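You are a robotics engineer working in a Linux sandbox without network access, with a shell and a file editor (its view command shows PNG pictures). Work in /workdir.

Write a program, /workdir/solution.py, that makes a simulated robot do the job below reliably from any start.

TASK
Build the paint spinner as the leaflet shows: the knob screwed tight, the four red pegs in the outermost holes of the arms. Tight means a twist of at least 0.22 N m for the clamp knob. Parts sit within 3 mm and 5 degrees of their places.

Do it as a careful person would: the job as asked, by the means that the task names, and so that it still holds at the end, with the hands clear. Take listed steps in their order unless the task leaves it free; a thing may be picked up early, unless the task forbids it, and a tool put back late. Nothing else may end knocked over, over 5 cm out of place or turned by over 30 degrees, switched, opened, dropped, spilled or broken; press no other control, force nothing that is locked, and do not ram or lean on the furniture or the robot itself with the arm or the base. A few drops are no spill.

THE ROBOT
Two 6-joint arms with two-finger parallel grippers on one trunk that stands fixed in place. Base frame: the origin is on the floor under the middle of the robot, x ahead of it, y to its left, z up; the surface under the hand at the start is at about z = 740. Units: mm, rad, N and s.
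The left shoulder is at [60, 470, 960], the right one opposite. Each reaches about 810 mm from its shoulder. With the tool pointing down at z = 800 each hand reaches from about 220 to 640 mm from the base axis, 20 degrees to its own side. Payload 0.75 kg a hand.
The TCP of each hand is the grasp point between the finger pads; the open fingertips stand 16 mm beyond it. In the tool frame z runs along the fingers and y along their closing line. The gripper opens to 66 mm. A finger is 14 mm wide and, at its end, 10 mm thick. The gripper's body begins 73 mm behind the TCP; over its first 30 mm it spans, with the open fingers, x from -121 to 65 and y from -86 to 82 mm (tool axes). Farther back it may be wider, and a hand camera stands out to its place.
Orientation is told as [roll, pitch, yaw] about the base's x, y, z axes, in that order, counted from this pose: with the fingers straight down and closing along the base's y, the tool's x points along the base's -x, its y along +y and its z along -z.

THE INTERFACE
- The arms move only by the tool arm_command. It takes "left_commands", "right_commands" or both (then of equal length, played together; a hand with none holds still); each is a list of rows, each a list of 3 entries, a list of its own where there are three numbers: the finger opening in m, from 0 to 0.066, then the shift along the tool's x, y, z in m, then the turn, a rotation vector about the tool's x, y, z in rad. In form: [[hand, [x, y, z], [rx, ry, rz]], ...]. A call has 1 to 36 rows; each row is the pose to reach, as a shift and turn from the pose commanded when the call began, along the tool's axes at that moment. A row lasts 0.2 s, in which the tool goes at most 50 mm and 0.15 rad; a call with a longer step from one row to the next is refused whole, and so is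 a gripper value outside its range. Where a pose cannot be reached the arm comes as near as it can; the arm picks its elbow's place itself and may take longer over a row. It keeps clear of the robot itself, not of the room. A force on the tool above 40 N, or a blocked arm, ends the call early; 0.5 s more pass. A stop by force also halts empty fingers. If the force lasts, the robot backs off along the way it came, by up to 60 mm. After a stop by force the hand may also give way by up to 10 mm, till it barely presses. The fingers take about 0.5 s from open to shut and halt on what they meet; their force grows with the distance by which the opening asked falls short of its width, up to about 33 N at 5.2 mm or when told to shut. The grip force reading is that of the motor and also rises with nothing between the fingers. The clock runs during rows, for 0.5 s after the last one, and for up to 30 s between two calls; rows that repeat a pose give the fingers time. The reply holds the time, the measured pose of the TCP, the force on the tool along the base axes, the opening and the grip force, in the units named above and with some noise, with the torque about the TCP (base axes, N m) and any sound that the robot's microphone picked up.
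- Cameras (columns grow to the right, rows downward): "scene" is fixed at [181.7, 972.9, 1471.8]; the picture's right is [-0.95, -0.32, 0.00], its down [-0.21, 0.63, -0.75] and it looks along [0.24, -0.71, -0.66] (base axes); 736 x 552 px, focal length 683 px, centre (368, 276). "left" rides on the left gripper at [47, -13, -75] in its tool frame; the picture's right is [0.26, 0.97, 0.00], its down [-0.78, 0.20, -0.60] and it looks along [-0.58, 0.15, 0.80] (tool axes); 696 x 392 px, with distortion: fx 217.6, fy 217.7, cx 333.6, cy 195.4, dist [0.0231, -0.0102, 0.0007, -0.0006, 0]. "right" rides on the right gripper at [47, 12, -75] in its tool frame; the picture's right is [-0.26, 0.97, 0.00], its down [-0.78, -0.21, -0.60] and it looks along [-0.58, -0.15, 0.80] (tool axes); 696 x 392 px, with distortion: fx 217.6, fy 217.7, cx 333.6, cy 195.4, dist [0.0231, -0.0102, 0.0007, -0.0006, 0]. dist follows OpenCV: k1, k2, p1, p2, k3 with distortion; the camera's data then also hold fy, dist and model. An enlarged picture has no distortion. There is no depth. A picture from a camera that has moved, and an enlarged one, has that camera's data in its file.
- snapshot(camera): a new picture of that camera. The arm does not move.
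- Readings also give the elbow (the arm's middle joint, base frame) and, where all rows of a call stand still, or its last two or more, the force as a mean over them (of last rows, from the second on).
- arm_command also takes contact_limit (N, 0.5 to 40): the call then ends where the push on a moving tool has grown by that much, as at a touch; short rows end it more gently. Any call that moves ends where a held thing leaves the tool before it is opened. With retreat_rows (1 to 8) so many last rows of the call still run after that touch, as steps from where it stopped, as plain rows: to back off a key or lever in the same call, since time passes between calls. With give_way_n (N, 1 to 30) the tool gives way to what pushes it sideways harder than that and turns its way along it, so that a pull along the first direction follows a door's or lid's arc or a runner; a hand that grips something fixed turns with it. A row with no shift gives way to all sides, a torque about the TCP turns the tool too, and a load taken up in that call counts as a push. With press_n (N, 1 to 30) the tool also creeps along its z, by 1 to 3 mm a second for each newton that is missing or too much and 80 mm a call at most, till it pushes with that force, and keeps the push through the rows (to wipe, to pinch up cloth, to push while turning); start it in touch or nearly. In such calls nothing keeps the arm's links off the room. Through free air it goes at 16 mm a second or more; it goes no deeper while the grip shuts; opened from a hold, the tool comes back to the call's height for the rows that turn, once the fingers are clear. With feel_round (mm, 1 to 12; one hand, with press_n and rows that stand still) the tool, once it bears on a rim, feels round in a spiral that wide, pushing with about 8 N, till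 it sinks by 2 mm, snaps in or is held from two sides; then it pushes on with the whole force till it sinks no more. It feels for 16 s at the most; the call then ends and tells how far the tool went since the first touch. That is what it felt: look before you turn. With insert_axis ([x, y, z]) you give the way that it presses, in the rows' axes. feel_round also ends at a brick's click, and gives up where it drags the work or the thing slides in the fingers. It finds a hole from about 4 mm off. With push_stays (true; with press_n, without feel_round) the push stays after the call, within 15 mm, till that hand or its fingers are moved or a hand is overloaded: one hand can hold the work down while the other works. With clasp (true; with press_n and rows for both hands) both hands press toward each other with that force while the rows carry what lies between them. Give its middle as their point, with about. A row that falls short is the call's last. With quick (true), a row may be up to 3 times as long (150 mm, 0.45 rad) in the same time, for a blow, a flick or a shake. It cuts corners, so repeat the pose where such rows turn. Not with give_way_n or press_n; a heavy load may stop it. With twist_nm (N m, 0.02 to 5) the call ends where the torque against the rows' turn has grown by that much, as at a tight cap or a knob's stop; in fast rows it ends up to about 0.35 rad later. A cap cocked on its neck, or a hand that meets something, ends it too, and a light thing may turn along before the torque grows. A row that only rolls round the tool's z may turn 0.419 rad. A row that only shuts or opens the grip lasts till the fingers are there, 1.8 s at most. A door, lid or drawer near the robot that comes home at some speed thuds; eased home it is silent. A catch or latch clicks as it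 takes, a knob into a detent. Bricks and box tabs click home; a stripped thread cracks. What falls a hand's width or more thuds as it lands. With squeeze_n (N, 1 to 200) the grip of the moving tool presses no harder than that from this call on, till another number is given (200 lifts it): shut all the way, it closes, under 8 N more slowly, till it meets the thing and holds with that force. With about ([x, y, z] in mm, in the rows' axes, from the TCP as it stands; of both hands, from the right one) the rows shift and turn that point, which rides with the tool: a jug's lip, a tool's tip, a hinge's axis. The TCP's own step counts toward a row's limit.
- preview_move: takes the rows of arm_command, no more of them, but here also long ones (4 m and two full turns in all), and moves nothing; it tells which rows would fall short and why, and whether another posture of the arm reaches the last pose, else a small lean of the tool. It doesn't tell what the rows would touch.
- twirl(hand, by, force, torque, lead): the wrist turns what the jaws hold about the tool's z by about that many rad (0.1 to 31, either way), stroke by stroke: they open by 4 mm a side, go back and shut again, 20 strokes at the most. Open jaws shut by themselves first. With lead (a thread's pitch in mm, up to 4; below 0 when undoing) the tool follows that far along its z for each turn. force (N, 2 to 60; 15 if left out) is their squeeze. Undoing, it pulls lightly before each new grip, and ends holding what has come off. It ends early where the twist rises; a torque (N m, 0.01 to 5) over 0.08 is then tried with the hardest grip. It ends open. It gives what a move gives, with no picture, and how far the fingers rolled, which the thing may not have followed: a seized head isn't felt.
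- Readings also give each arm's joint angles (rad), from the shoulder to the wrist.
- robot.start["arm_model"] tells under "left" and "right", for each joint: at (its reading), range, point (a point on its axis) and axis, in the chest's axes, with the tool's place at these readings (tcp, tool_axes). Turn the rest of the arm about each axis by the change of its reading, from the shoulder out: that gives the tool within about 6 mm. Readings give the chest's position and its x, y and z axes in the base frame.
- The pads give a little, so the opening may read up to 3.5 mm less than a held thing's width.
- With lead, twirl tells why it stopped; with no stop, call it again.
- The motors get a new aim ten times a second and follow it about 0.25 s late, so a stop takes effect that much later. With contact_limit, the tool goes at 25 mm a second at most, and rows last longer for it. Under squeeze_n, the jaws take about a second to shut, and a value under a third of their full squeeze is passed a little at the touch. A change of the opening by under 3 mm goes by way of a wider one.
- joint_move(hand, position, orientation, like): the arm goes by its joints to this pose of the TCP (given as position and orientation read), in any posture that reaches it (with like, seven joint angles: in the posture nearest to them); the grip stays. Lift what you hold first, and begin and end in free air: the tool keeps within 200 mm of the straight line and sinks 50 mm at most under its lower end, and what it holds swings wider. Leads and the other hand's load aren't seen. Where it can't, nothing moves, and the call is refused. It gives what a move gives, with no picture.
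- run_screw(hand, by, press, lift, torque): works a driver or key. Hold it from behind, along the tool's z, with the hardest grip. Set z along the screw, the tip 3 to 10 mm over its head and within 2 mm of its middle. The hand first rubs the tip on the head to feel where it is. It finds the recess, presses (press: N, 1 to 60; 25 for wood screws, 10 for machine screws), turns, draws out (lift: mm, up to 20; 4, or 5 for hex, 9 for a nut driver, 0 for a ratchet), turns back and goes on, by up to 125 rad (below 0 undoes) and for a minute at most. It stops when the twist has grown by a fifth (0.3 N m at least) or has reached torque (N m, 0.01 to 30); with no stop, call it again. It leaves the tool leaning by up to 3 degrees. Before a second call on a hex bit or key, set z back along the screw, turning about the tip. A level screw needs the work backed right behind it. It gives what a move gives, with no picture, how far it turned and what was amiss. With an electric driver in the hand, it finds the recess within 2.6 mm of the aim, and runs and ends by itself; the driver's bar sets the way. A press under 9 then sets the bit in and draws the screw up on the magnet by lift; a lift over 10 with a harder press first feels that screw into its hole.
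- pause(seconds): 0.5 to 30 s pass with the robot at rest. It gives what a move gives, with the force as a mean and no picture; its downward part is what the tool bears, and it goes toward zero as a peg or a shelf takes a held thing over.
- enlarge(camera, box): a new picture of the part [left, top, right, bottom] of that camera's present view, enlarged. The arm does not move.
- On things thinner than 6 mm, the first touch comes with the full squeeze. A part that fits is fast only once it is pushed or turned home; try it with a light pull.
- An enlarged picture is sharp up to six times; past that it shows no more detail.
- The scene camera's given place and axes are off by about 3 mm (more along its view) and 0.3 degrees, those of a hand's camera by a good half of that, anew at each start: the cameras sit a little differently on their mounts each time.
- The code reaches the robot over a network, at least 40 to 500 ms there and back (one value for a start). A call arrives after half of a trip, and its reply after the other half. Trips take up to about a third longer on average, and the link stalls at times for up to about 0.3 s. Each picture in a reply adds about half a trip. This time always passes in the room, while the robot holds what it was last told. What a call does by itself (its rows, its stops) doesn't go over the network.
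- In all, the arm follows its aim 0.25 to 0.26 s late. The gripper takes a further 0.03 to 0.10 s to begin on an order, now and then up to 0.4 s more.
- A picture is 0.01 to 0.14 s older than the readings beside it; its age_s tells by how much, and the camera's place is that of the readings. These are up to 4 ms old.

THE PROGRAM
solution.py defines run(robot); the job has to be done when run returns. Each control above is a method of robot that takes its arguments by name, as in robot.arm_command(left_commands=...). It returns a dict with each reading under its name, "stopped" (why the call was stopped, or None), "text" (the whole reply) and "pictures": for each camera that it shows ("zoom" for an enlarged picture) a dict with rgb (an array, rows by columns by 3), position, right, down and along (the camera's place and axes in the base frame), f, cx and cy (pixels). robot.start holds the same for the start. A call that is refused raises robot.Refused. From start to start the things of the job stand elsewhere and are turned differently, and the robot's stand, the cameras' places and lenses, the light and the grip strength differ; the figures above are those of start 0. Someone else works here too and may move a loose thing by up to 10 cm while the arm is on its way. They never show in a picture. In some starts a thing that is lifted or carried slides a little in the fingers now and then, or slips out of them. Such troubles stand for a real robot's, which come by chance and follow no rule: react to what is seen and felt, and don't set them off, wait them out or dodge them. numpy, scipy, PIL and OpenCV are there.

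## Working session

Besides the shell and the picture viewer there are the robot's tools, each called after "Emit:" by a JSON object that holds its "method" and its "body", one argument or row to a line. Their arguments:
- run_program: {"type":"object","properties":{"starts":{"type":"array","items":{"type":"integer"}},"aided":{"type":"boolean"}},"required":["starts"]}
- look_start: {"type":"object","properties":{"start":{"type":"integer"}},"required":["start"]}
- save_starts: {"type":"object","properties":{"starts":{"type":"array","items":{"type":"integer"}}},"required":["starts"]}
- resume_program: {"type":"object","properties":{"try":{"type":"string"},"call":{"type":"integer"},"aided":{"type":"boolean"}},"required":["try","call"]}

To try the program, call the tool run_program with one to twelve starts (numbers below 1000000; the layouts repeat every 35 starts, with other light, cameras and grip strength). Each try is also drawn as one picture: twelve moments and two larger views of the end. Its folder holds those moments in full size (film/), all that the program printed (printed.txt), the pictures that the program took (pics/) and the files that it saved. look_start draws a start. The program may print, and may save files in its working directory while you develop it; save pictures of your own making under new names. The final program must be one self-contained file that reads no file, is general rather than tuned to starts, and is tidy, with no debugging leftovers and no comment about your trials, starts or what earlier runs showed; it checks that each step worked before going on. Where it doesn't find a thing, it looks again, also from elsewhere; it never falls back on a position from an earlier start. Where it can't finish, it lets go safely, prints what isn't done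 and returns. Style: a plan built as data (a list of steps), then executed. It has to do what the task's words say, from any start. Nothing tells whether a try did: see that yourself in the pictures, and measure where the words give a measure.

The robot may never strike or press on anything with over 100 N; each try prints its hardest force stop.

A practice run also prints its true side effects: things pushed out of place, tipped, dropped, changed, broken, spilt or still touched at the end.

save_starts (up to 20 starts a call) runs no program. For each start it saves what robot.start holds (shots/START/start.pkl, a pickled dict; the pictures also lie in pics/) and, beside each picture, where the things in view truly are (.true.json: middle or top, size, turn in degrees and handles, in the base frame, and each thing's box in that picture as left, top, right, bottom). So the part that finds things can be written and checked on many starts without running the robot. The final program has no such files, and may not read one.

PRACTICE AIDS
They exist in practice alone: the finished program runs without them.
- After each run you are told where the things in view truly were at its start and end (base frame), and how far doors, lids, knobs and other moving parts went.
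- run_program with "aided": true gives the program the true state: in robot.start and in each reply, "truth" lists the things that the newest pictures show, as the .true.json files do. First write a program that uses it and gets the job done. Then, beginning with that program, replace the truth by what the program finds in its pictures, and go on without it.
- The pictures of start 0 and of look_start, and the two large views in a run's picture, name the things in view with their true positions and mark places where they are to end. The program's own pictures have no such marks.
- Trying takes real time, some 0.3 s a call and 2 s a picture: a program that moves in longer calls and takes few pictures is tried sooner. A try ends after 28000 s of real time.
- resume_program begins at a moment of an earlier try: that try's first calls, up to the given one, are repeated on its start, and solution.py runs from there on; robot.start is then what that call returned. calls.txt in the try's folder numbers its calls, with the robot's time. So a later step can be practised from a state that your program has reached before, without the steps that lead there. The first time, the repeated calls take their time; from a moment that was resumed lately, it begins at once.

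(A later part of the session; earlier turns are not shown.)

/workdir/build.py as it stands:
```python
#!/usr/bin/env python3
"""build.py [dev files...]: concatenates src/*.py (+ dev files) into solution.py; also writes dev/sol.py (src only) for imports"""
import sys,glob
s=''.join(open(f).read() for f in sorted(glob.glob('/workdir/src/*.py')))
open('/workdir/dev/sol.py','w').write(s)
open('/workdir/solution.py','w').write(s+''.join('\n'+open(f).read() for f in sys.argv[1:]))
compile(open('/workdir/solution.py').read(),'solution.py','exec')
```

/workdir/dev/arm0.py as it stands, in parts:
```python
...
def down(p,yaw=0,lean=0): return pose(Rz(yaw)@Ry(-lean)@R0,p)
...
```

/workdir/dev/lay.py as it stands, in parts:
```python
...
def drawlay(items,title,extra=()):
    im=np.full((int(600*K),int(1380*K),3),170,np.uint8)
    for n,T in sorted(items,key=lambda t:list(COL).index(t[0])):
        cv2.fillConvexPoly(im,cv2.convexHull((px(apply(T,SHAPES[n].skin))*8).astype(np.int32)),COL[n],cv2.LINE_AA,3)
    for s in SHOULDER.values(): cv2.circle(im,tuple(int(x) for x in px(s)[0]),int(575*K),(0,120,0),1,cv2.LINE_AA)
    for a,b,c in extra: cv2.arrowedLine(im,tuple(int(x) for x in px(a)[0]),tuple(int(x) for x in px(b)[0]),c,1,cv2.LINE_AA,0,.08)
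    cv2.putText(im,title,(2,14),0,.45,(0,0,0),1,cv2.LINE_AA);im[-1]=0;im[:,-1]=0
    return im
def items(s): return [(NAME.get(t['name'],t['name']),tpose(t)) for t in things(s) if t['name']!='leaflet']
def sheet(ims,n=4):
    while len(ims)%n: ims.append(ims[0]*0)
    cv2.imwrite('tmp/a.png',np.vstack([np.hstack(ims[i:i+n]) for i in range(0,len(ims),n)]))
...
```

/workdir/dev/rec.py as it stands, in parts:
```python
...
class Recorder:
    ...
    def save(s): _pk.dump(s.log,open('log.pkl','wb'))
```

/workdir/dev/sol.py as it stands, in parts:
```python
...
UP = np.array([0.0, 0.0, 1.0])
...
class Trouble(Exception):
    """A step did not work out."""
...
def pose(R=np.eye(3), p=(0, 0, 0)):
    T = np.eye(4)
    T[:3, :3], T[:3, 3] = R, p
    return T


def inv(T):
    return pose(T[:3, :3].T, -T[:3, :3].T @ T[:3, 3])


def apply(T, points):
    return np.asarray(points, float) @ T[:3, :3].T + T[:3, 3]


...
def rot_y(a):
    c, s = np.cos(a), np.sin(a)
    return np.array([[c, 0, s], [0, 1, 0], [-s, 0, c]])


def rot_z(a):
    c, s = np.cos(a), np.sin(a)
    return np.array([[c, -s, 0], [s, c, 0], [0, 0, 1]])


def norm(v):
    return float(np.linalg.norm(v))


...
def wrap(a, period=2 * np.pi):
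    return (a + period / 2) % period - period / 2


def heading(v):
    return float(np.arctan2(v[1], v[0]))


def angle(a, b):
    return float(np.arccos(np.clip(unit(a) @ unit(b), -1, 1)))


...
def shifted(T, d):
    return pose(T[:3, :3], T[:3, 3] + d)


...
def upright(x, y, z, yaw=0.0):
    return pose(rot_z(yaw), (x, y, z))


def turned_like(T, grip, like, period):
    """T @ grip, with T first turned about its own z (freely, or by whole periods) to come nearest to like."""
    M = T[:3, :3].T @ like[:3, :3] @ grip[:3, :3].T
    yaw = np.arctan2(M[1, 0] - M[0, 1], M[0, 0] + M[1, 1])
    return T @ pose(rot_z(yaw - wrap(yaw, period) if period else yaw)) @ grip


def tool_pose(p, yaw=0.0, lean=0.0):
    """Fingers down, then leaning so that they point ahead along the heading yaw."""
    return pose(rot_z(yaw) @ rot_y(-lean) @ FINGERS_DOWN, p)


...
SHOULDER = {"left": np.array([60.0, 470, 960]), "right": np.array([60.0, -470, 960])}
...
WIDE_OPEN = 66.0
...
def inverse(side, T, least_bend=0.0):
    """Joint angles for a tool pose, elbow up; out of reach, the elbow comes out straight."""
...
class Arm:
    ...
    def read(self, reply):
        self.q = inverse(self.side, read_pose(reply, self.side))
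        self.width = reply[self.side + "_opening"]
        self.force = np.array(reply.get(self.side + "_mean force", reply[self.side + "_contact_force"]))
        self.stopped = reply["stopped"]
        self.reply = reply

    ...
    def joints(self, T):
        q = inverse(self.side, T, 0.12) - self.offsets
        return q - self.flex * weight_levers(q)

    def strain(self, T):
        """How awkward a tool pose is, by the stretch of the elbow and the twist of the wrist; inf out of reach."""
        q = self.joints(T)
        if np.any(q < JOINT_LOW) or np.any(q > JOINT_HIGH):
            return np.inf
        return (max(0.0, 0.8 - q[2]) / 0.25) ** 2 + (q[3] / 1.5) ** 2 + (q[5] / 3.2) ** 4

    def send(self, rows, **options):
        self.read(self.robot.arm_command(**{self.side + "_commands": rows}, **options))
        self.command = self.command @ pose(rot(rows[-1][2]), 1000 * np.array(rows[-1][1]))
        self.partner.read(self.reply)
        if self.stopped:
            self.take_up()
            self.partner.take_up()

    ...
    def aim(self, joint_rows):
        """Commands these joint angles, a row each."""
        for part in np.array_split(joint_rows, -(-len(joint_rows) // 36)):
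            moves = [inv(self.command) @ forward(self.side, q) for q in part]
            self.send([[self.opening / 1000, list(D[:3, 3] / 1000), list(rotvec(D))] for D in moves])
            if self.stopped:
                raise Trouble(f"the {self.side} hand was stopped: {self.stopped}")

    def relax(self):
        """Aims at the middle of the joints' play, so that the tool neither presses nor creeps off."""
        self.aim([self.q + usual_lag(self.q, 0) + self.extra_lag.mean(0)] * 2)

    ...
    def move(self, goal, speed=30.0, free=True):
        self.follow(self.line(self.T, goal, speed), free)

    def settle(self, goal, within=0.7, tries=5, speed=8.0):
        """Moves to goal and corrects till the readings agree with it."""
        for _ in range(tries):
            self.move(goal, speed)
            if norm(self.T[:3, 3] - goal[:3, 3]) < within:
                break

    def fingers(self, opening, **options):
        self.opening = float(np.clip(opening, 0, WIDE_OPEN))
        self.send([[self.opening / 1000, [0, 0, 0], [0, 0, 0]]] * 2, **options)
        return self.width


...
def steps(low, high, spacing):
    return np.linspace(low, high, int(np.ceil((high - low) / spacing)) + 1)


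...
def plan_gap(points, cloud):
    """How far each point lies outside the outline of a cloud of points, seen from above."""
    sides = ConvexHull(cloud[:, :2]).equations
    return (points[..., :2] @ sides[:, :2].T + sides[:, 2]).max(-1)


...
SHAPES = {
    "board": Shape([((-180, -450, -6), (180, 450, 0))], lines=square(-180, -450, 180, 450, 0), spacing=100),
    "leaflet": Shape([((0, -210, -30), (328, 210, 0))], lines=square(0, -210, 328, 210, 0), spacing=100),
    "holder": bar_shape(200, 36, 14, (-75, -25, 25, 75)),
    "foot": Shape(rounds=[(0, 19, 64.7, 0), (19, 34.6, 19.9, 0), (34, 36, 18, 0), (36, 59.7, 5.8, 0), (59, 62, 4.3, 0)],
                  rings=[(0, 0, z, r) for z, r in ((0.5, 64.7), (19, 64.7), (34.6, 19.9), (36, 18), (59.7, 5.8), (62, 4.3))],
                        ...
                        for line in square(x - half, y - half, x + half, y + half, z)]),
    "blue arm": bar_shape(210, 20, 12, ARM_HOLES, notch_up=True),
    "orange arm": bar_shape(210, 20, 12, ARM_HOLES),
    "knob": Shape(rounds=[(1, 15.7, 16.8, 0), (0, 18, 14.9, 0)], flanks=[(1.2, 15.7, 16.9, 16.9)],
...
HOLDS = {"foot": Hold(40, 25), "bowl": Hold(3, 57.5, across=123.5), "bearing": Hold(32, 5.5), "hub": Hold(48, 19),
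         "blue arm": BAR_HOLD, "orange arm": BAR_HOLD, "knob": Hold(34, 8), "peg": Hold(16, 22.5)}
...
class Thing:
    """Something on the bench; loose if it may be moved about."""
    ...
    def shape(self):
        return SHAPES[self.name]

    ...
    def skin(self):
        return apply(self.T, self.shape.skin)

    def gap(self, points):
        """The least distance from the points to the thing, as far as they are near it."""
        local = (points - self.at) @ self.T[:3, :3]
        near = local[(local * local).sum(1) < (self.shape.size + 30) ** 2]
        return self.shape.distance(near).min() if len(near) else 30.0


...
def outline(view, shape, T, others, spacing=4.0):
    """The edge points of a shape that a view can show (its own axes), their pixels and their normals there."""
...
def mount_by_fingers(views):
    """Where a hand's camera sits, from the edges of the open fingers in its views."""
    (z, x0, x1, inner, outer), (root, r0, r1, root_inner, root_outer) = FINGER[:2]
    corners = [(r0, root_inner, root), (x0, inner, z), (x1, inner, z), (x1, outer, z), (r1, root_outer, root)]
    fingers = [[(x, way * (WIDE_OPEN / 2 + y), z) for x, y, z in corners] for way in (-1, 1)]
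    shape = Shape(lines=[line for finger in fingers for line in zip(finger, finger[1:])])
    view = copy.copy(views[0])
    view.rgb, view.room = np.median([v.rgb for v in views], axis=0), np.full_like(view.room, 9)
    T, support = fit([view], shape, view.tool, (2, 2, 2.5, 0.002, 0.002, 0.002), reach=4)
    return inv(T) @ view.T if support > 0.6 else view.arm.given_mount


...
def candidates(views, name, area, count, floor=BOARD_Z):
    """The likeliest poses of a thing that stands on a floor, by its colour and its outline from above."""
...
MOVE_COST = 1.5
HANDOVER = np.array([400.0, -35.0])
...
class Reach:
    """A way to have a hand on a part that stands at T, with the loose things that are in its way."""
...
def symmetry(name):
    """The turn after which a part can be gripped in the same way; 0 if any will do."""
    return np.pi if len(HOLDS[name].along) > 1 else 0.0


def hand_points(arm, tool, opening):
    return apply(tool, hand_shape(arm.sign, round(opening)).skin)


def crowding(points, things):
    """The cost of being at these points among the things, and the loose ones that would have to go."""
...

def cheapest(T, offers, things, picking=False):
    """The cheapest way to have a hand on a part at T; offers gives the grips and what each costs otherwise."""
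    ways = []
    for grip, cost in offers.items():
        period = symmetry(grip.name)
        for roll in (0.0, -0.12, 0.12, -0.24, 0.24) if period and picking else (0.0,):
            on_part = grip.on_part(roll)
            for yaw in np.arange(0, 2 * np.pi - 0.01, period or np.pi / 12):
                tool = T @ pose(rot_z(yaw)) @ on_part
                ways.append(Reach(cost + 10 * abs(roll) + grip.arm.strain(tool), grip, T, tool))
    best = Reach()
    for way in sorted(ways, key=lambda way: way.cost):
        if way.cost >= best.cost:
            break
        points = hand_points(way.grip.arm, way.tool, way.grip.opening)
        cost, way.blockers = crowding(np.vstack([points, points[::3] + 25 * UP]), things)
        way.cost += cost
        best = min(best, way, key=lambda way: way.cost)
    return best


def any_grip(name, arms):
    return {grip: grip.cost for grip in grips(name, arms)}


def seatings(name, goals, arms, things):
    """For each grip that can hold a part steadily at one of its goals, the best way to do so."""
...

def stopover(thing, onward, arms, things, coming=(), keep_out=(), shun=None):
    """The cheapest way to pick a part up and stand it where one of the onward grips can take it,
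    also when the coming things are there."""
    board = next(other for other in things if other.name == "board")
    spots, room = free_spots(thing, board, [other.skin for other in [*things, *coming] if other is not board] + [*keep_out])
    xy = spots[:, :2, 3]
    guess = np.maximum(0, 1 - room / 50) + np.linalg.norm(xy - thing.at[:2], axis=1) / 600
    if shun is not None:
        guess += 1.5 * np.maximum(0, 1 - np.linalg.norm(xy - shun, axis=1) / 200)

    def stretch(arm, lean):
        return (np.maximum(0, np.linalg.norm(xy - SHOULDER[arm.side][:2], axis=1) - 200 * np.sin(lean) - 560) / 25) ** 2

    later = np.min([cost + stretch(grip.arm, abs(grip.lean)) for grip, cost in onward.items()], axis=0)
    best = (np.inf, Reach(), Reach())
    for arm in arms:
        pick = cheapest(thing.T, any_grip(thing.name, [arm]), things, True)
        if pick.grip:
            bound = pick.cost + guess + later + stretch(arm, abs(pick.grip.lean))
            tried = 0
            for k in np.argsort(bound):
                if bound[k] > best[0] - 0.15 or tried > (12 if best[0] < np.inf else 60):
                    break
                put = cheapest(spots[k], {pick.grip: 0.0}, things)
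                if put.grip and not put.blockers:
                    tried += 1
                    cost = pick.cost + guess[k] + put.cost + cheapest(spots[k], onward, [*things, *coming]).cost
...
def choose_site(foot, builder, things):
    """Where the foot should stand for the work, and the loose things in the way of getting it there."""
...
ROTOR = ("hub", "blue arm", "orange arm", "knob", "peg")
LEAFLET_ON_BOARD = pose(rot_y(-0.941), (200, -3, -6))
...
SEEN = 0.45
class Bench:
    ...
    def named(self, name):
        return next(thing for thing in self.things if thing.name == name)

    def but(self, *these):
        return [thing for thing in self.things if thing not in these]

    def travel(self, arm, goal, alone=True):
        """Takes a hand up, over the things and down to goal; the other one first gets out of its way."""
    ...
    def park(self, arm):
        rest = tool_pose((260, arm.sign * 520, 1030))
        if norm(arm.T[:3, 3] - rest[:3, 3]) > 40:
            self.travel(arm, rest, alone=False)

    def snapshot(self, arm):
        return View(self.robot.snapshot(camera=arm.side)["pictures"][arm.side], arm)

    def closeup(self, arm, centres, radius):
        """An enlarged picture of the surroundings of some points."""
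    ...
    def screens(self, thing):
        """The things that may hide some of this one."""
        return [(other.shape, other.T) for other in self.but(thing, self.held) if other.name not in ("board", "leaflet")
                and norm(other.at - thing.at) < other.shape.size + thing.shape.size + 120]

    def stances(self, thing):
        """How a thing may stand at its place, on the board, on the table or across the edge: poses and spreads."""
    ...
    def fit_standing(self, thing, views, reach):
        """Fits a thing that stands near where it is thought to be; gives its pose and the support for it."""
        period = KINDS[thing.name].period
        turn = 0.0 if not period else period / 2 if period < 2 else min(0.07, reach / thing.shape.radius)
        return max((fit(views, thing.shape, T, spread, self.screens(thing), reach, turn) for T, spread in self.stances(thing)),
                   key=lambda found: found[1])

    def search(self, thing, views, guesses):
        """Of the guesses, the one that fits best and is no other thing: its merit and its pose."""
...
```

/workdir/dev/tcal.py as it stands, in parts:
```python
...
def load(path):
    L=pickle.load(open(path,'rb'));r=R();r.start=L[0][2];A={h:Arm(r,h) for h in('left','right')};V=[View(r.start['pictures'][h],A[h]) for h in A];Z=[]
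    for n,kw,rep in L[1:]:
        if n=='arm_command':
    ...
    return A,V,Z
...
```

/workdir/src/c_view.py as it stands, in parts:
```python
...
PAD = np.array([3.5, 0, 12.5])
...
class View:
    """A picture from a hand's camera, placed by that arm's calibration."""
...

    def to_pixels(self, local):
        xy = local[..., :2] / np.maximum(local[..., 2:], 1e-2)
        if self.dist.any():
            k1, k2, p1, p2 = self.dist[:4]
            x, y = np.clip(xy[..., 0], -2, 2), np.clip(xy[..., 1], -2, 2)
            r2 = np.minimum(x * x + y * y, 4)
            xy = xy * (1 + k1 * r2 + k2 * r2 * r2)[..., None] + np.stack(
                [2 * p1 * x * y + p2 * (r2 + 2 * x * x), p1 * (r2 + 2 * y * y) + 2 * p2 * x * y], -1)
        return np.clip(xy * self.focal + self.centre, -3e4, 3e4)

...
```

```bash
cd /workdir && cat > src/l_hands.py <<'E'


# ---------------------------------------------------------------- taking and setting parts

class Hands(Bench):
    """Takes one part at a time, keeps track of it in the fingers and sets it down."""

    def review(self, arm, near):
        """Checks that the loose things round a point are still there; tells which have moved."""
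        view, moved = self.snapshot(arm), []
        if self.held:
            view.screens = [(self.held.shape, view.tool @ self.in_hand)]
        for thing in self.but(self.held):
            if thing.loose and norm(thing.at - near) < 150 + thing.shape.radius:
                shown, whole = (len(outline(v, thing.shape, thing.T, others)[0])
                                for v, others in ((view, self.screens(thing)), (view.unmasked(), ())))
                if shown > 0.5 * whole and fit([view], thing.shape, thing.T, STEADY, self.screens(thing), 5)[1] < 0.4:
                    reach = 120 + thing.shape.radius
                    area = (*(thing.at[:2] - reach), *(thing.at[:2] + reach))
                    merit, T = self.search(thing, [view], candidates([view], thing.name, area, 4))
                    if merit > SEEN and norm(T[:3, 3] - thing.at) > 6:
                        thing.T, moved = T, moved + [thing]
        return moved

    def take(self, thing, reach):
        """Looks at a part from close by and grips it."""
        arm, grip, tool = reach.grip.arm, reach.grip, reach.tool
        on_part = inv(reach.T) @ tool
        self.travel(arm, shifted(tool, 75 * UP))
        arm.fingers(grip.opening)
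        if self.review(arm, thing.at):
            raise Trouble("something has been moved")
        views = []
        for height in (45, 20):
            arm.move(shifted(tool, height * UP), 15)
            views.append(self.picture(arm, thing, apply(tool, PAD)))
            T, support = (self.fit_standing(thing, views, 8) if thing.loose else
                          fit(views, thing.shape, thing.T, LOOSE, self.screens(thing), 5))
            if support < SEEN:
                self.find(thing)
                raise Trouble(f"the {thing.name} was not where it had been")
            thing.T = T
            tool = turned_like(T, on_part, tool, symmetry(thing.name))
        arm.settle(shifted(tool, 8 * UP), 1.5, 3)
        arm.settle(tool, 1.0, 3, 4)
        width = arm.fingers(0)
        self.held, self.grip = thing, grip
        self.in_hand = inv(turned_like(thing.T, grip.on_part(), tool, symmetry(thing.name))) @ thing.T
        if not self.gripping():
            self.let_go()
            raise Trouble(f"the fingers closed to {width:.0f} mm on the {thing.name}")

    def gripping(self):
        width = HOLDS[self.held.name].width
        return max(width - 4.5, 1.2) < self.grip.arm.width < width + 3

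    def lift(self, height=20):
        arm = self.grip.arm
        arm.move(shifted(arm.T, height * UP), 5, free=False)

    def picture(self, arm, thing, point):
        """A closeup of a small thing, or of a big one round a point."""
        if thing.shape.radius < 30:
            return self.closeup(arm, thing.skin.mean(0), thing.shape.size / 2 + 22)
        return self.closeup(arm, point, 130 if thing.name == "bowl" else 70)

    def measure_held(self, view):
        """Finds how the held part sits in the fingers; it may have slid or swivelled."""
        thing, pad, best = self.held, pose(p=PAD), (None, 0.0)
        for swivel, slide in SLIPS:
            guess = view.tool @ pad @ pose(rot_y(swivel), (0, 0, slide)) @ inv(pad) @ self.in_hand
            thing.T = guess
            found = fit([view], thing.shape, guess, (2, 2, 1.5, 0.05, 0.05, 0.05), self.screens(thing), 4,
                        pivot=apply(inv(self.in_hand), PAD))
            best = max(best, found, key=lambda found: found[1] - 0.05 * (found is not best))
            if best[1] > 0.7:
                break
        if best[1] < SEEN or not self.gripping():
            raise Trouble(f"the {thing.name} is not seen in the fingers")
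        thing.T, self.in_hand = best[0], inv(view.tool) @ best[0]
        view.screens = [(thing.shape, thing.T)]

    def lower(self, tool, free, push):
        """Lowers the hand in short steps to a pose and a little beyond, or till it bears on something.
        Above the height free nothing is in the way."""
        arm = self.grip.arm
        for height in steps(-push, arm.T[2, 3] - tool[2, 3], 3.0)[-2::-1]:
            arm.move(shifted(tool, height * UP), 3, free=height > free)
            if arm.T[2, 3] - tool[2, 3] - height > 2.5 and height < free:
                break

    def let_go(self):
        arm, thing = self.grip.arm, self.held
        thing.T, self.held = arm.T @ self.in_hand, None
        arm.move(arm.T, 3, free=False)
        arm.fingers(self.grip.opening)
        arm.move(shifted(arm.T, 45 * UP), 8, free=False)

    def stand(self, reach):
        """Stands the held part on the board."""
        arm, thing = self.grip.arm, self.held
        self.travel(arm, shifted(reach.tool, 50 * UP))
        if self.review(arm, reach.T[:3, 3]):
            raise Trouble("something has been moved")
        arm.move(shifted(reach.tool, 15 * UP), 10)
        self.measure_held(self.picture(arm, Thing(thing.name, arm.T @ self.in_hand), apply(arm.T, PAD)))
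        tool = turned_like(reach.T, inv(self.in_hand), reach.tool, symmetry(thing.name))
        arm.settle(shifted(tool, 6 * UP), 1.5, 2)
        self.lower(tool, 3, 3)
        self.let_go()
        thing.loose = True
        T, support = self.fit_standing(thing, [self.picture(arm, thing, apply(tool, PAD))], 8)
        if support > SEEN:
            thing.T = T
        else:
            self.find(thing)

    def measure_seated(self, thing, views, pivot=(0, 0, 0), reach=5.0, turn=0.08):
        """Measures a part of the spinner afresh; what turns or stands with it follows."""
        spins = thing.name in ROTOR
        spread = (4, 4, 1.2, 0.02, 0.02, 0.1) if spins else (4, 4, 1.2, 0.004, 0.004, 0.1)
        T, support = fit(views, thing.shape, thing.T, spread, self.screens(thing), reach, turn * spins, pivot)
        if support > SEEN:
            change = T @ inv(thing.T)
            for other in self.but(self.held):
                if other is thing or other.name in HOLDS and not other.loose and (other.name in ROTOR) == spins:
                    other.T = change @ other.T
        return support > SEEN

    def seat(self, seat, reach):
        """Lines the held part up over its seat by sight, lowers it on and lets go."""
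        arm, thing, parent, tool = self.grip.arm, self.held, self.named(seat.on), reach.tool
        place, hover = inv(parent.T) @ reach.T, (seat.depth + 5) * UP
        radius = 130 if thing.name == "bowl" else 42 if symmetry(thing.name) or symmetry(parent.name) else 32

        def look():
            view = self.closeup(arm, [apply(arm.T @ self.in_hand, 10 * UP), apply(parent.T, seat.at)], radius)
            self.measure_held(view)
            return view

        for attempt in range(3):
            if thing.name == "bowl":
                self.travel(arm, shifted(tool, hover + 30 * UP))
            else:
                self.travel(arm, shifted(tool, hover + 8 * UP) @ pose(p=(-26, 28 * arm.sign, -35)))
            views = [look()]
            if not self.measure_seated(parent, views, seat.at, 8, 0.8 if parent.name == "hub" else 0.15) and thing.name != "bowl":
                raise Trouble(f"the {parent.name} is not seen")
            tool = turned_like(parent.T @ place, inv(self.in_hand), tool, symmetry(thing.name))
            arm.move(shifted(tool, hover + 25 * UP), 10)
            for _ in range(4):
                arm.settle(shifted(tool, hover), 0.6, 4)
                self.measure_seated(parent, views + [look()], seat.at, 0)
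                tool = turned_like(parent.T @ place, inv(self.in_hand), tool, symmetry(thing.name))
                miss = inv(parent.T @ place) @ thing.T
                if norm(miss[:2, 3]) < 0.7 and angle(miss[:3, 2], UP) < 0.025:
                    break
            self.lower(tool, seat.depth + 1, 1.5 if thing.name == "peg" else 3)
            self.measure_seated(parent, views + [look()], seat.at, 0)
            if self.sits(thing, seat):
                break
            self.lift(seat.depth + 8)
        else:
            raise Trouble(f"the {thing.name} does not go on")
        self.let_go()
        thing.loose = False
        self.check_seated(arm, thing, seat)

    def sits(self, thing, seat):
        off = inv(self.named(seat.on).T @ pose(p=seat.at)) @ thing.T
        return norm(off[:2, 3]) < 2.5 and abs(off[2, 3]) < 2.8 and angle(off[:3, 2], UP) < 0.08

    def check_seated(self, arm, thing, seat):
        parent = self.named(seat.on)
        view = self.closeup(arm, apply(parent.T, np.add(seat.at, 10 * UP)), 130 if thing.name == "bowl" else 50)
        self.measure_seated(parent, [view], seat.at, 3)
        T, support = fit([view], thing.shape, thing.T, LOOSE, self.screens(thing), 4, 0.8 if thing.name == "hub" else 0.0)
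        thing.T = T
        if support < SEEN or not self.sits(thing, seat):
            raise Trouble(f"the {thing.name} is not in its place")
E
cat > src/m_builder.py <<'E'


# ---------------------------------------------------------------- the steps

TIGHT = 0.35
STROKE = 2.4


@dataclasses.dataclass(frozen=True)
class Seat:
    """A part's place: on which part and where in that one's axes, how far above it the two
    first meet, and the ways it may be turned."""
    part: str
    on: str
    at: tuple
    depth: float
    yaws: tuple = (0.0,)


class Builder(Hands):
    """The steps of the job.  One hand works on the spinner; the other passes it parts and holds the arms still."""

    def __init__(self, robot):
        super().__init__(robot)
        self.worker, self.coming, self.filled = None, [], {}

    def carry(self, thing, pick, put):
        self.take(thing, pick)
        self.lift()
        self.stand(put)

    def put_aside(self, thing, keep_out, depth=0):
        """Moves a loose part out of the way, to where the working hand can take it later."""
        onward = {grip: cost for grip, cost in any_grip(thing.name, [self.worker]).items() if cost < 0.3}
        _, pick, put = stopover(thing, onward, self.arms, self.but(thing), [] if thing.name == "bowl" else self.coming,
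                                keep_out, HANDOVER * (1, self.worker.sign))
        if not pick.grip or pick.blockers and depth > 1:
            raise Trouble(f"the {thing.name} cannot be put aside")
        if pick.blockers:
            self.clear_for(pick, keep_out, depth + 1)
            self.put_aside(thing, keep_out, depth + 1)
        else:
            self.carry(thing, pick, put)

    def clear_for(self, pick, keep_out=(), depth=0):
        for thing in pick.blockers:
            self.put_aside(thing, [*keep_out, hand_points(pick.grip.arm, pick.tool, pick.grip.opening)], depth)

    def make_room(self):
        """Has the foot stand where both hands reach it, with room round it for the bowl."""
        foot = self.named("foot")
        self.worker = min(self.arms, key=lambda arm: norm(SHOULDER[arm.side] - self.named("bowl").at))
        site, blockers = choose_site(foot, self.worker, self.but(foot))
        self.coming = [Thing("bowl", shifted(site, 22 * UP))]
        fixed = [thing for thing in self.things if not thing.loose] + self.coming
        blockers += [thing for thing in self.but(foot, self.named("bowl"), *blockers)
                     if thing.loose and plan_gap(site[:3, 3], thing.skin) < 260
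                     and cheapest(thing.T, any_grip(thing.name, self.arms), fixed, True).cost > 2.5]
        for thing in sorted(blockers, key=lambda thing: -thing.shape.size):
            self.put_aside(thing, [np.vstack([foot.skin, apply(site, foot.shape.skin)])])
        if norm(site[:2, 3] - foot.at[:2]) > 1:
            self.slide(foot, site[:3, 3])
        else:
            self.find(foot)
        if norm(site[:2, 3] - foot.at[:2]) > 15:
            raise Trouble("the foot is not where it should be")
        foot.loose = False

    def slide(self, foot, site):
        """Draws the foot over the board by its boss."""
        way = np.r_[site[:2] - foot.at[:2], 0]
        pick = cheapest(foot.T, any_grip("foot", self.arms), self.but(foot), way=way)
        if not pick.grip:
            raise Trouble("the foot is out of reach")
        self.clear_for(pick, [np.vstack([foot.skin, foot.skin + way])])
        self.take(foot, pick)
        arm = pick.grip.arm
        tool = shifted(arm.T, np.r_[site[:2] - foot.at[:2], 0])
        arm.move(tool, 8, free=False)
        arm.relax()
        self.let_go()
        foot.T, support = self.fit_standing(foot, [self.picture(arm, foot, foot.at)], 12)
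        if support < SEEN:
            self.find(foot)

    def fit_part(self, seat):
        """Brings a part to its seat, by way of a free spot on the board if no one grip serves at both ends."""
        for _ in range(5):
            parent = self.named(seat.on)
            parts = [thing for thing in self.things if thing.name == seat.part and thing.loose]
            parts = [self.filled[seat]] if seat in self.filled else parts
            goals = [parent.T @ upright(*seat.at, yaw) for yaw in seat.yaws]
            ends = seatings(seat.part, goals, self.arms, self.but(parent, *parts))
            if not ends:
                raise Trouble(f"no hand reaches the place of the {seat.part}")
            offers = {grip: end.cost for grip, end in ends.items()}
            pick, thing = min(((cheapest(part.T, offers, self.but(part), True), part) for part in parts),
                              key=lambda option: (option[0].cost, norm(option[1].at - parent.at)))
            cost, first, stop = np.inf, None, None
            if pick.cost > min(offers.values()) + MOVE_COST:
                cost, first, stop = stopover(thing, offers, self.arms, self.but(thing))
            if cost + MOVE_COST < pick.cost:
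                pick = first
            if not pick.grip:
                raise Trouble(f"the {seat.part} is out of reach")
            if pick.blockers:
                self.clear_for(pick)
            elif pick is first:
                self.carry(thing, pick, stop)
            else:
                self.filled[seat] = thing
                self.take(thing, pick)
                self.lift()
                self.seat(seat, ends[pick.grip])
                self.coming = []
                return
        raise Trouble(f"the {seat.part} could not be brought to its place")

    def look_at_rotor(self):
        """Measures how the crossed arms stand; they turn freely."""
        arm, hub = self.worker, self.named("hub")
        self.travel(arm, self.over_knob(0.0, 135))
        arm.fingers(WIDE_OPEN)
        if not self.measure_seated(self.named("orange arm"), [self.closeup(arm, hub.at + 40 * UP, 115)], turn=0.8):
            raise Trouble("the arms are not seen")

    def over_knob(self, roll, height):
        """The working hand straight over the hub, its wrist rolled by this much."""
        at = self.named("hub").at
        return tool_pose(at + height * UP, heading(at - SHOULDER[self.worker.side]) - roll)

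    def brake_pose(self):
        """Where the other hand, astride the bowl's wall, stands in the way of the arms."""
        arm, bowl, options = self.worker.partner, self.named("bowl"), []
        home = heading(SHOULDER[arm.side] - bowl.at)
        for turn, way in itertools.product(np.arange(-0.6, 0.61, 0.075), (-1, 1)):
            tip = apply(bowl.T, 48 * UP) + 84 * rot_z(home + turn)[:, 0]
            T = tool_pose(tip, home + turn + np.pi, 0.67) @ pose(rot_z(way * np.pi / 2)) @ pose(p=(-2.5, -way * 33, -16))
            points = hand_points(arm, T, WIDE_OPEN)
            room = min(self.named(name).gap(points) for name in ("blue arm", "orange arm"))
            options.append((arm.strain(T) + turn ** 2 + (8 / max(room, 0.1)) ** 2 + (way == arm.sign), T, rot_z(home + turn)[:, 0]))
        cost, T, out = min(options, key=lambda option: option[0])
        if cost > 12:
            raise Trouble("the other hand cannot reach the arms")
        return T, out

    def roll(self, by, step, sink=0.0, **options):
        """Rolls the working hand about its own axis; gives how far it went."""
        arm, count = self.worker, int(abs(by) / step) + 1
        before = arm.q[5]
        arm.send([[arm.opening / 1000, [0, 0, sink * s / 1000], [0, 0, by * s]] for s in np.arange(1, count + 1) / count], **options)
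        return arm.q[5] - before

    def tighten(self):
        """Screws the knob home in strokes while the other hand stops the arms, then pulls it tight."""
        arm, helper, knob, hub = self.worker, self.worker.partner, self.named("knob"), self.named("hub")
        self.look_at_rotor()
        brake, out = self.brake_pose()
        first = float(np.clip(wrap(heading(hub.at - SHOULDER[arm.side]) - heading(-out)), -0.9, 0.9)) - STROKE / 2
        arm.move(self.over_knob(first, 110))
        self.measure_seated(knob, [self.picture(arm, knob, knob.at)], turn=0.0)
        centre = self.over_knob(first, 66)
        centre[:2, 3] = knob.at[:2]
        arm.fingers(46)
        arm.settle(centre, speed=6)
        helper.fingers(WIDE_OPEN)
        self.travel(helper, shifted(brake, 90 * UP + 150 * out), alone=False)
        helper.move(shifted(brake, 90 * UP + 30 * out), 15)
        helper.settle(shifted(brake, 40 * UP), tries=2)
        helper.settle(brake, 1.0, 3, 5)
        helper.relax()
        try:
            self.screw(centre, brake)
        finally:
            arm.fingers(50, squeeze_n=200)
            arm.move(shifted(arm.T, 60 * UP), 10, free=False)
            helper.move(shifted(brake, 60 * UP), 8, free=False)
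            helper.move(shifted(brake, 90 * UP + 150 * out), 15)
        knob.T = hub.T @ pose(p=KNOB_HOME.at)
        self.look_at_rotor()
        arm.move(self.over_knob(0.0, 105), 15)
        self.check_seated(arm, knob, KNOB_HOME)

    def screw(self, centre, brake):
        arm, helper = self.worker, self.worker.partner
        first = arm.joints(centre)[5]

        def regrip(squeeze):
            arm.fingers(46)
            self.roll(first - arm.q[5], 0.4)
            if norm(arm.T[:3, 3] - centre[:3, 3]) > 1.0:
                arm.settle(centre, tries=3)
                arm.relax()
            if abs(helper.T[2, 3] - brake[2, 3]) > 2:
                helper.aim([inverse(helper.side, shifted(helper.command, 0.5 * (brake[2, 3] - helper.T[2, 3]) * UP))] * 2)
            arm.fingers(0, squeeze_n=squeeze)
            if abs(arm.width - 33) > 4:
                raise Trouble("the knob is not between the fingers")

        short = 0
        for stroke in range(26):
            regrip(15)
            sink = 3.0 if stroke < 2 else 0.0
            short = short + 1 if self.roll(STROKE, 0.25, sink, twist_nm=0.2) < 1.0 else 0
            if short == 2:
                break
        else:
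            raise Trouble("the knob does not come home")
        for _ in range(4):
            regrip(200)
            slack = arm.reply[arm.side + "_moment"][2]
            turned = self.roll(1.0, 0.03, twist_nm=TIGHT)
            twist = abs(arm.reply[arm.side + "_moment"][2] - slack) if arm.stopped else 0.0
            self.roll(-min(turned, 0.2), 0.05)
            if twist > 0.8 * TIGHT:
                return
        raise Trouble("the knob does not get tight")

    def withdraw(self):
        for arm in self.arms:
            self.park(arm)

    def recover(self):
        """After trouble: frees the hands, so that the step can be tried again."""
        if self.held:
            thing, arm = self.held, self.grip.arm
            if self.gripping():
                self.lift(40)
                _, _, put = stopover(thing, any_grip(thing.name, self.arms), self.arms, self.but(thing), held=self.grip)
                self.stand(put)
            else:
                self.held = None
                arm.fingers(WIDE_OPEN)
                thing.T, thing.loose = arm.T @ self.in_hand, True
                self.find(thing)


KNOB_HOME = Seat("knob", "hub", (0, 0, 42), 0)
PLAN = [
    ("find the parts", Builder.survey),
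    ("stand the foot within reach", Builder.make_room),
    ("put the bowl on the foot", Builder.fit_part, Seat("bowl", "foot", (0, 0, 22), 14)),
    ("put the bearing on the spindle", Builder.fit_part, Seat("bearing", "foot", (0, 0, 36), 26)),
    ("put the hub on the bearing", Builder.fit_part, Seat("hub", "foot", (0, 0, 40), 22)),
    ("lay the blue arm on the hub", Builder.fit_part, Seat("blue arm", "hub", (0, 0, 30), 23, (0, np.pi / 2))),
    ("lay the orange arm across it", Builder.fit_part, Seat("orange arm", "blue arm", (0, 0, 0), 23, (np.pi / 2,))),
    ("set the knob on the stud", Builder.fit_part, Seat("knob", "hub", (0, 0, 49), 4)),
    ("screw the knob tight", Builder.tighten),
    *[(f"put a peg in an outermost hole of the {arm}", Builder.fit_part, Seat("peg", arm, (x, 0, 1), 11))
      for arm in ("blue arm", "orange arm") for x in (-92, 92)],
    ("take the hands away", Builder.withdraw),
]


def run(robot):
    builder = Builder(robot)
    for number, (title, action, *details) in enumerate(PLAN):
        for attempt in range(4):
            try:
                builder.recover()
                action(builder, *details)
                break
            except Trouble as trouble:
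                print(f"{title}: {trouble}")
        else:
            print("not done:", "; ".join(step[0] for step in PLAN[number:]))
            return
E
python3 - <<'E'
def sub(f,a,b,n=1):
    s=open(f).read();assert a in s,(f,a);open(f,'w').write(s.replace(a,b,n))
sub('/workdir/src/l_hands.py','class Hands(Bench):','''STEADY = (4, 4, 1.5, 0.01, 0.01, 0.05)
LOOSE = (3, 3, 3, 0.06, 0.06, 0.1)
# Ways in which a part may have moved in the fingers: a swivel and a slide toward the tips.
SLIPS = [(0, 0), (0, 4), (0, -4), (0.2, 0), (-0.2, 0), (0, 8), (0, -8), (0.45, 0), (-0.45, 0)]


class Hands(Bench):''')
sub('/workdir/src/c_view.py','''    def to_pixels(self''','''    def unmasked(self):
        """The same view with nothing in the way of what lies in the picture."""
        view = copy.copy(self)
        view.room, view.screens = np.full_like(self.room, 99), []
        return view

    def to_pixels(self''')
sub('/workdir/src/h_calibration.py','''    view = copy.copy(views[0])
    view.rgb, view.room = np.median([v.rgb for v in views], axis=0), np.full_like(view.room, 9)
''','''    view = views[0].unmasked()
    view.rgb = np.median([v.rgb for v in views], axis=0)
''')
sub('/workdir/src/j_planner.py','''def cheapest(T, offers, things, picking=False):
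    """The cheapest way to have a hand on a part at T; offers gives the grips and what each costs otherwise."""
    ways = []
''','''def cheapest(T, offers, things, picking=False, way=None):
    """The cheapest way to have a hand on a part at T, and to draw it along a way if there is one;
    offers gives the grips and what each costs otherwise."""
    ways, shifts = [], [np.zeros(3)] if way is None else np.outer(steps(0, 1, 0.25), way)
''')
s=open('/workdir/src/j_planner.py').read()
a=s.index('                ways.append(Reach(');b=s.index('def any_grip')
s=s[:a]+'''                strain = max(grip.arm.strain(shifted(tool, shift)) for shift in shifts)
                ways.append(Reach(cost + 10 * abs(roll) + strain, grip, T, tool))
    best = Reach()
    for reach in sorted(ways, key=lambda reach: reach.cost):
        if reach.cost >= best.cost:
            break
        points = hand_points(reach.grip.arm, reach.tool, reach.grip.opening)
        cost, reach.blockers = crowding(np.vstack([points + shift for shift in shifts] + [points[::3] + 25 * UP]), things)
        reach.cost += cost
        best = min(best, reach, key=lambda reach: reach.cost)
    return best


'''+s[b:]
s=s.replace('coming=(), keep_out=(), shun=None):','coming=(), keep_out=(), shun=None, held=None):')
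s=s.replace('''    for arm in arms:
        pick = cheapest(thing.T, any_grip(thing.name, [arm]), things, True)
        if pick.grip:
            bound = pick.cost + guess + later + stretch(arm, abs(pick.grip.lean))''','''    for pick in [Reach(0.0, held)] if held else [cheapest(thing.T, any_grip(thing.name, [arm]), things, True) for arm in arms]:
        if pick.grip:
            bound = pick.cost + guess + later + stretch(pick.grip.arm, abs(pick.grip.lean))''')
open('/workdir/src/j_planner.py','w').write(s)
E
cat > dev/trace.py <<'E'


# ---- dev tracing
np.set_printoptions(precision=1,suppress=True,linewidth=200)
_depth=[0];_R=[None];_FITS=[]
def _show(x):
    if isinstance(x,Thing): return '%s%s'%(x.name,x.at.round())
    if isinstance(x,Reach): return '%s%d/%.2f(%.1f)@%s'%(x.grip.arm.side[0],x.grip.along,x.grip.lean,x.cost,x.T[:2,3].round()) if x.grip else 'NONE'
    if isinstance(x,Seat): return x.part+str(x.at)
    if isinstance(x,(float,np.floating)): return '%.2f'%x
    if isinstance(x,(bool,np.bool_,int)): return str(x)
    return ''
def _log(*a): print('%4d'%_R[0].n,' '*_depth[0],*a)
def _wrap(cls,name,after=None):
    f=getattr(cls,name)
    def g(self,*a,**k):
        if not after: _log(name,*[s for s in map(_show,a) if s])
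        _depth[0]+=1
        try: r=f(self,*a,**k)
        except Trouble as e:
            if not getattr(e,'told',0): e.told=1;_log('TROUBLE',e)
            raise
        finally: _depth[0]-=1
        if after: _log(name,after(self,r,*a))
        return r
    setattr(cls,name,g)
def _truth(name,at):
    t=[t for t in (_R[0].truth or []) if name.split()[0] in t['name'] and ('holder' in t['name'])==(name=='holder')]
    if not t: return None
    return min(t,key=lambda t:norm(np.array(t['centre'][:2])-at[:2]))
def _err(name,T):
    t=_truth(name,T[:3,3])
    if not t or name in('board','leaflet'): return ''
    c=apply(T,(0,0,SHAPES[name].skin[:,2].max()/2))
    return 'err%s t%.0f'%(c-t['centre'],t['tilt'])
_fit=fit
def fit(views,shape,guess,*a,**k):
    T,s=_fit(views,shape,guess,*a,**k);name=([n for n in SHAPES if SHAPES[n] is shape] or ['?'])[0]
    _FITS.append((_R[0].n,name,guess,T,s,[getattr(v,'n',0) for v in views]))
    if _VERB[0] and name!='?': _log('  fit',name,'%.2f'%s,'d',T[:3,3]-guess[:3,3],'tilt %.1f'%np.degrees(angle(T[:3,2],UP)),_err(name,T))
    return T,s
_VERB=[0];_vinit=View.__init__
def _vi(self,*a): _vinit(self,*a);self.n=_R[0].n
View.__init__=_vi
for _n in('find','take','stand','seat','put_aside','slide','fit_part','tighten','make_room','look_at_rotor','check_seated','screw'): _wrap(Builder,_n)
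def _surveyed(s,r):
    _VERB[0]=1;_pk.dump([(a.offsets,a.flex,a.mount) for a in s.arms],open('calib.pkl','wb'))
    return 'cpu %.0f '%_time.process_time()+' '.join(map(_show,s.things))
_wrap(Builder,'survey',_surveyed)
_wrap(Builder,'sits',lambda s,r,t,seat:'%s %s tilt %.1f'%(r,(inv(s.named(seat.on).T@pose(p=seat.at))@t.T)[:3,3],np.degrees(angle(t.T[:3,2],s.named(seat.on).T[:3,2]))))
_wrap(Builder,'lower',lambda s,r,tool,*a:'off %s F %s w %.1f'%(s.grip.arm.T[:3,3]-tool[:3,3],s.grip.arm.force,s.grip.arm.width))
_wrap(Builder,'roll',lambda s,r,by,*a:'%.2f of %.2f M %s z %.1f %s'%(r,by,s.worker.reply[s.worker.side+'_moment'][2],s.worker.T[2,3],(s.worker.stopped or '')[:20]))
_run=run
def run(robot):
    _R[0]=robot=Recorder(robot)
    try: _run(robot)
    except Exception: print(_tb.format_exc())
    finally: _log('END cpu %.0f'%_time.process_time());robot.save();_pk.dump(_FITS,open('fits.pkl','wb'))
E
cat > dev/tplan.py <<'E'
import sys;sys.path.insert(0,'dev')
from lay import *
import sol,pickle,time,re
np.set_printoptions(precision=0,suppress=True,linewidth=200)
class R:pass
def fmt(r): return '%s%d/%.2f(%.1f)'%(r.grip.arm.side[0],r.grip.along,r.grip.lean,r.cost) if r.grip else 'NONE'
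class Sim(Builder):
    def __init__(s,k):
        r=R();r.start=pickle.load(open(f'shots/{k}/start.pkl','rb'));super().__init__(r);s.k=k;s.log=[];s.arrows=[]
    def survey(s):
        W=[Thing(n,T,n in HOLDS) for n,T in items(s.k)]
        if not any(t.name=='board' for t in W): W.append(Thing('board',upright(*([t for t in W if t.name=='holder'][0].at[:2]-(105,-290)),746)))
        s.things=W;s.first=[(t.name,t.T.copy()) for t in W];W.append(Thing('leaflet',s.named('board').T@LEAFLET_ON_BOARD))
        for t in W:
            if t.loose: t.T=s.stances(t)[0][0]
    def take(s,t,r): s.held,s.grip,s.pick=t,r.grip,r
    def lift(s,*a):pass
    def find(s,t):pass
    def tighten(s):
        T,out=s.brake_pose();s.log.append('brake (%.1f)'%s.worker.partner.strain(T))
    def withdraw(s):pass
    def stand(s,r):
        t=s.held;s.log.append('%s %s %s>%s'%('aside' if s.coming else 'stage',t.name.split()[0],fmt(s.pick),fmt(r)));s.arrows.append((t.at.copy(),r.T[:3,3],(0,0,255) if s.coming else (0,255,255)));t.T=r.T;s.held=None
    def seat(s,seat,r):
        t=s.held;s.log.append('%s %s>%s'%(t.name.split()[0],fmt(s.pick),fmt(r)));t.T=r.T@pose(rot_z(s.k*.4*(t.name=='hub')));t.loose=False;s.held=None
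    def slide(s,foot,site):
        p=cheapest(foot.T,any_grip('foot',s.arms),s.but(foot),way=site-foot.at);s.log.append('slide %d %s'%(norm(site-foot.at),fmt(p)));s.arrows.append((foot.at.copy(),site,(255,0,0)));foot.T=pose(p=site)
if __name__=='__main__':
    ims=[]
    for k in map(int,sys.argv[1:]):
        t=time.time();s=Sim(k)
        for title,f,*a in PLAN:
            try: getattr(s,f.__name__)(*a)
            except Trouble as e: s.log.append('FAIL %s'%e);break
        ims.append(drawlay(s.first,str(k),s.arrows));print(k,len(s.log),'%.0fs'%(time.time()-t),'; '.join(l for l in s.log if l.startswith(('FAIL','aside','slide')) or max(map(float,re.findall(r'\(([0-9.]+)\)',l)))>1.9),flush=True)
    sheet(ims)
E
python3 build.py dev/rec.py dev/trace.py && (OMP_NUM_THREADS=1 timeout 570 python3 dev/tplan.py 0 1 2 3 4 5 6 7 8 9 10 11 > tmp/p1.txt 2>&1 & OMP_NUM_THREADS=1 timeout 570 python3 dev/tplan.py 12 13 14 15 16 17 18 19 20 21 22 23 > tmp/p2.txt 2>&1; wait); cat tmp/p1.txt tmp/p2.txt
```

```text
0 17 17s slide 66 l0/-0.00(0.0)
1 19 14s aside bowl l0/-0.00(0.0)>l0/-0.00(0.0); slide 179 l0/0.45(0.5)
2 18 22s slide 41 l0/-0.00(0.0)
3 15 17s slide 144 l0/-0.00(0.0); peg r0/0.58(2.0)>r0/0.58(1.9)
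4 16 18s slide 31 l0/-0.00(0.0)
5 19 17s aside bearing l0/-0.00(0.0)>l0/-0.00(0.0); slide 129 l0/-0.00(0.0)
6 17 20s aside peg l0/-0.00(0.0)>l0/-0.00(0.0); slide 131 l0/-0.00(0.0)
7 15 10s aside bearing l0/-0.00(0.0)>l0/-0.00(0.0)
8 15 20s slide 117 l0/-0.00(0.0); peg l0/0.15(2.0)>l0/0.15(0.1)
9 15 13s aside peg l0/-0.00(0.0)>l0/-0.00(0.0); slide 37 l0/-0.00(0.0); orange l-30/0.45(2.0)>l-30/0.45(1.5)
10 15 16s aside bearing l0/-0.00(0.0)>l0/-0.00(0.0); orange l30/-0.58(2.3)>l30/-0.58(1.9)
11 20 19s aside bowl l0/-0.00(0.0)>l0/-0.00(0.0); slide 212 l0/0.45(0.6); peg r0/0.58(2.0)>r0/0.58(2.0)
12 15 11s aside knob l0/-0.00(0.0)>l0/-0.00(0.0); aside bearing l0/-0.00(0.0)>l0/-0.00(0.0); slide 233 l0/-0.00(0.0)
13 16 16s slide 80 l0/-0.00(0.0); peg r0/0.58(2.1)>r0/0.58(2.1)
14 16 20s blue r-30/0.58(2.1)>r-30/0.58(1.7)
15 17 23s aside orange r80/0.58(4.0)>r80/0.58(0.2); slide 99 l0/-0.00(0.0)
16 17 13s aside peg l0/-0.00(0.0)>l0/-0.00(0.0); slide 37 l0/-0.00(0.0)
17 17 15s aside hub l0/-0.00(0.0)>l0/-0.00(0.0); aside peg l0/-0.00(0.0)>l0/-0.00(0.0); slide 221 l0/-0.00(0.0); stage orange r80/-0.45(3.5)>r80/-0.45(0.1)
18 15 11s aside orange l30/-0.00(0.0)>l30/-0.00(0.0); aside peg l0/-0.00(0.0)>l0/-0.00(0.0); aside peg l0/-0.00(0.0)>l0/-0.00(0.0); slide 78 l0/-0.00(0.0)
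19 17 16s slide 105 l0/0.15(0.1)
20 17 24s slide 101 l0/-0.00(0.0)
21 16 13s aside bearing l0/-0.00(0.0)>l0/-0.00(0.0); slide 106 l0/-0.00(0.0)
22 14 14s slide 97 l0/-0.00(0.0)
23 13 19s slide 52 l0/-0.00(0.0); orange r-55/0.45(2.2)>r-55/0.45(2.0)
```

```bash
cd /workdir
python3 build.py dev/rec.py dev/trace.py
```

```text
(no output)
```

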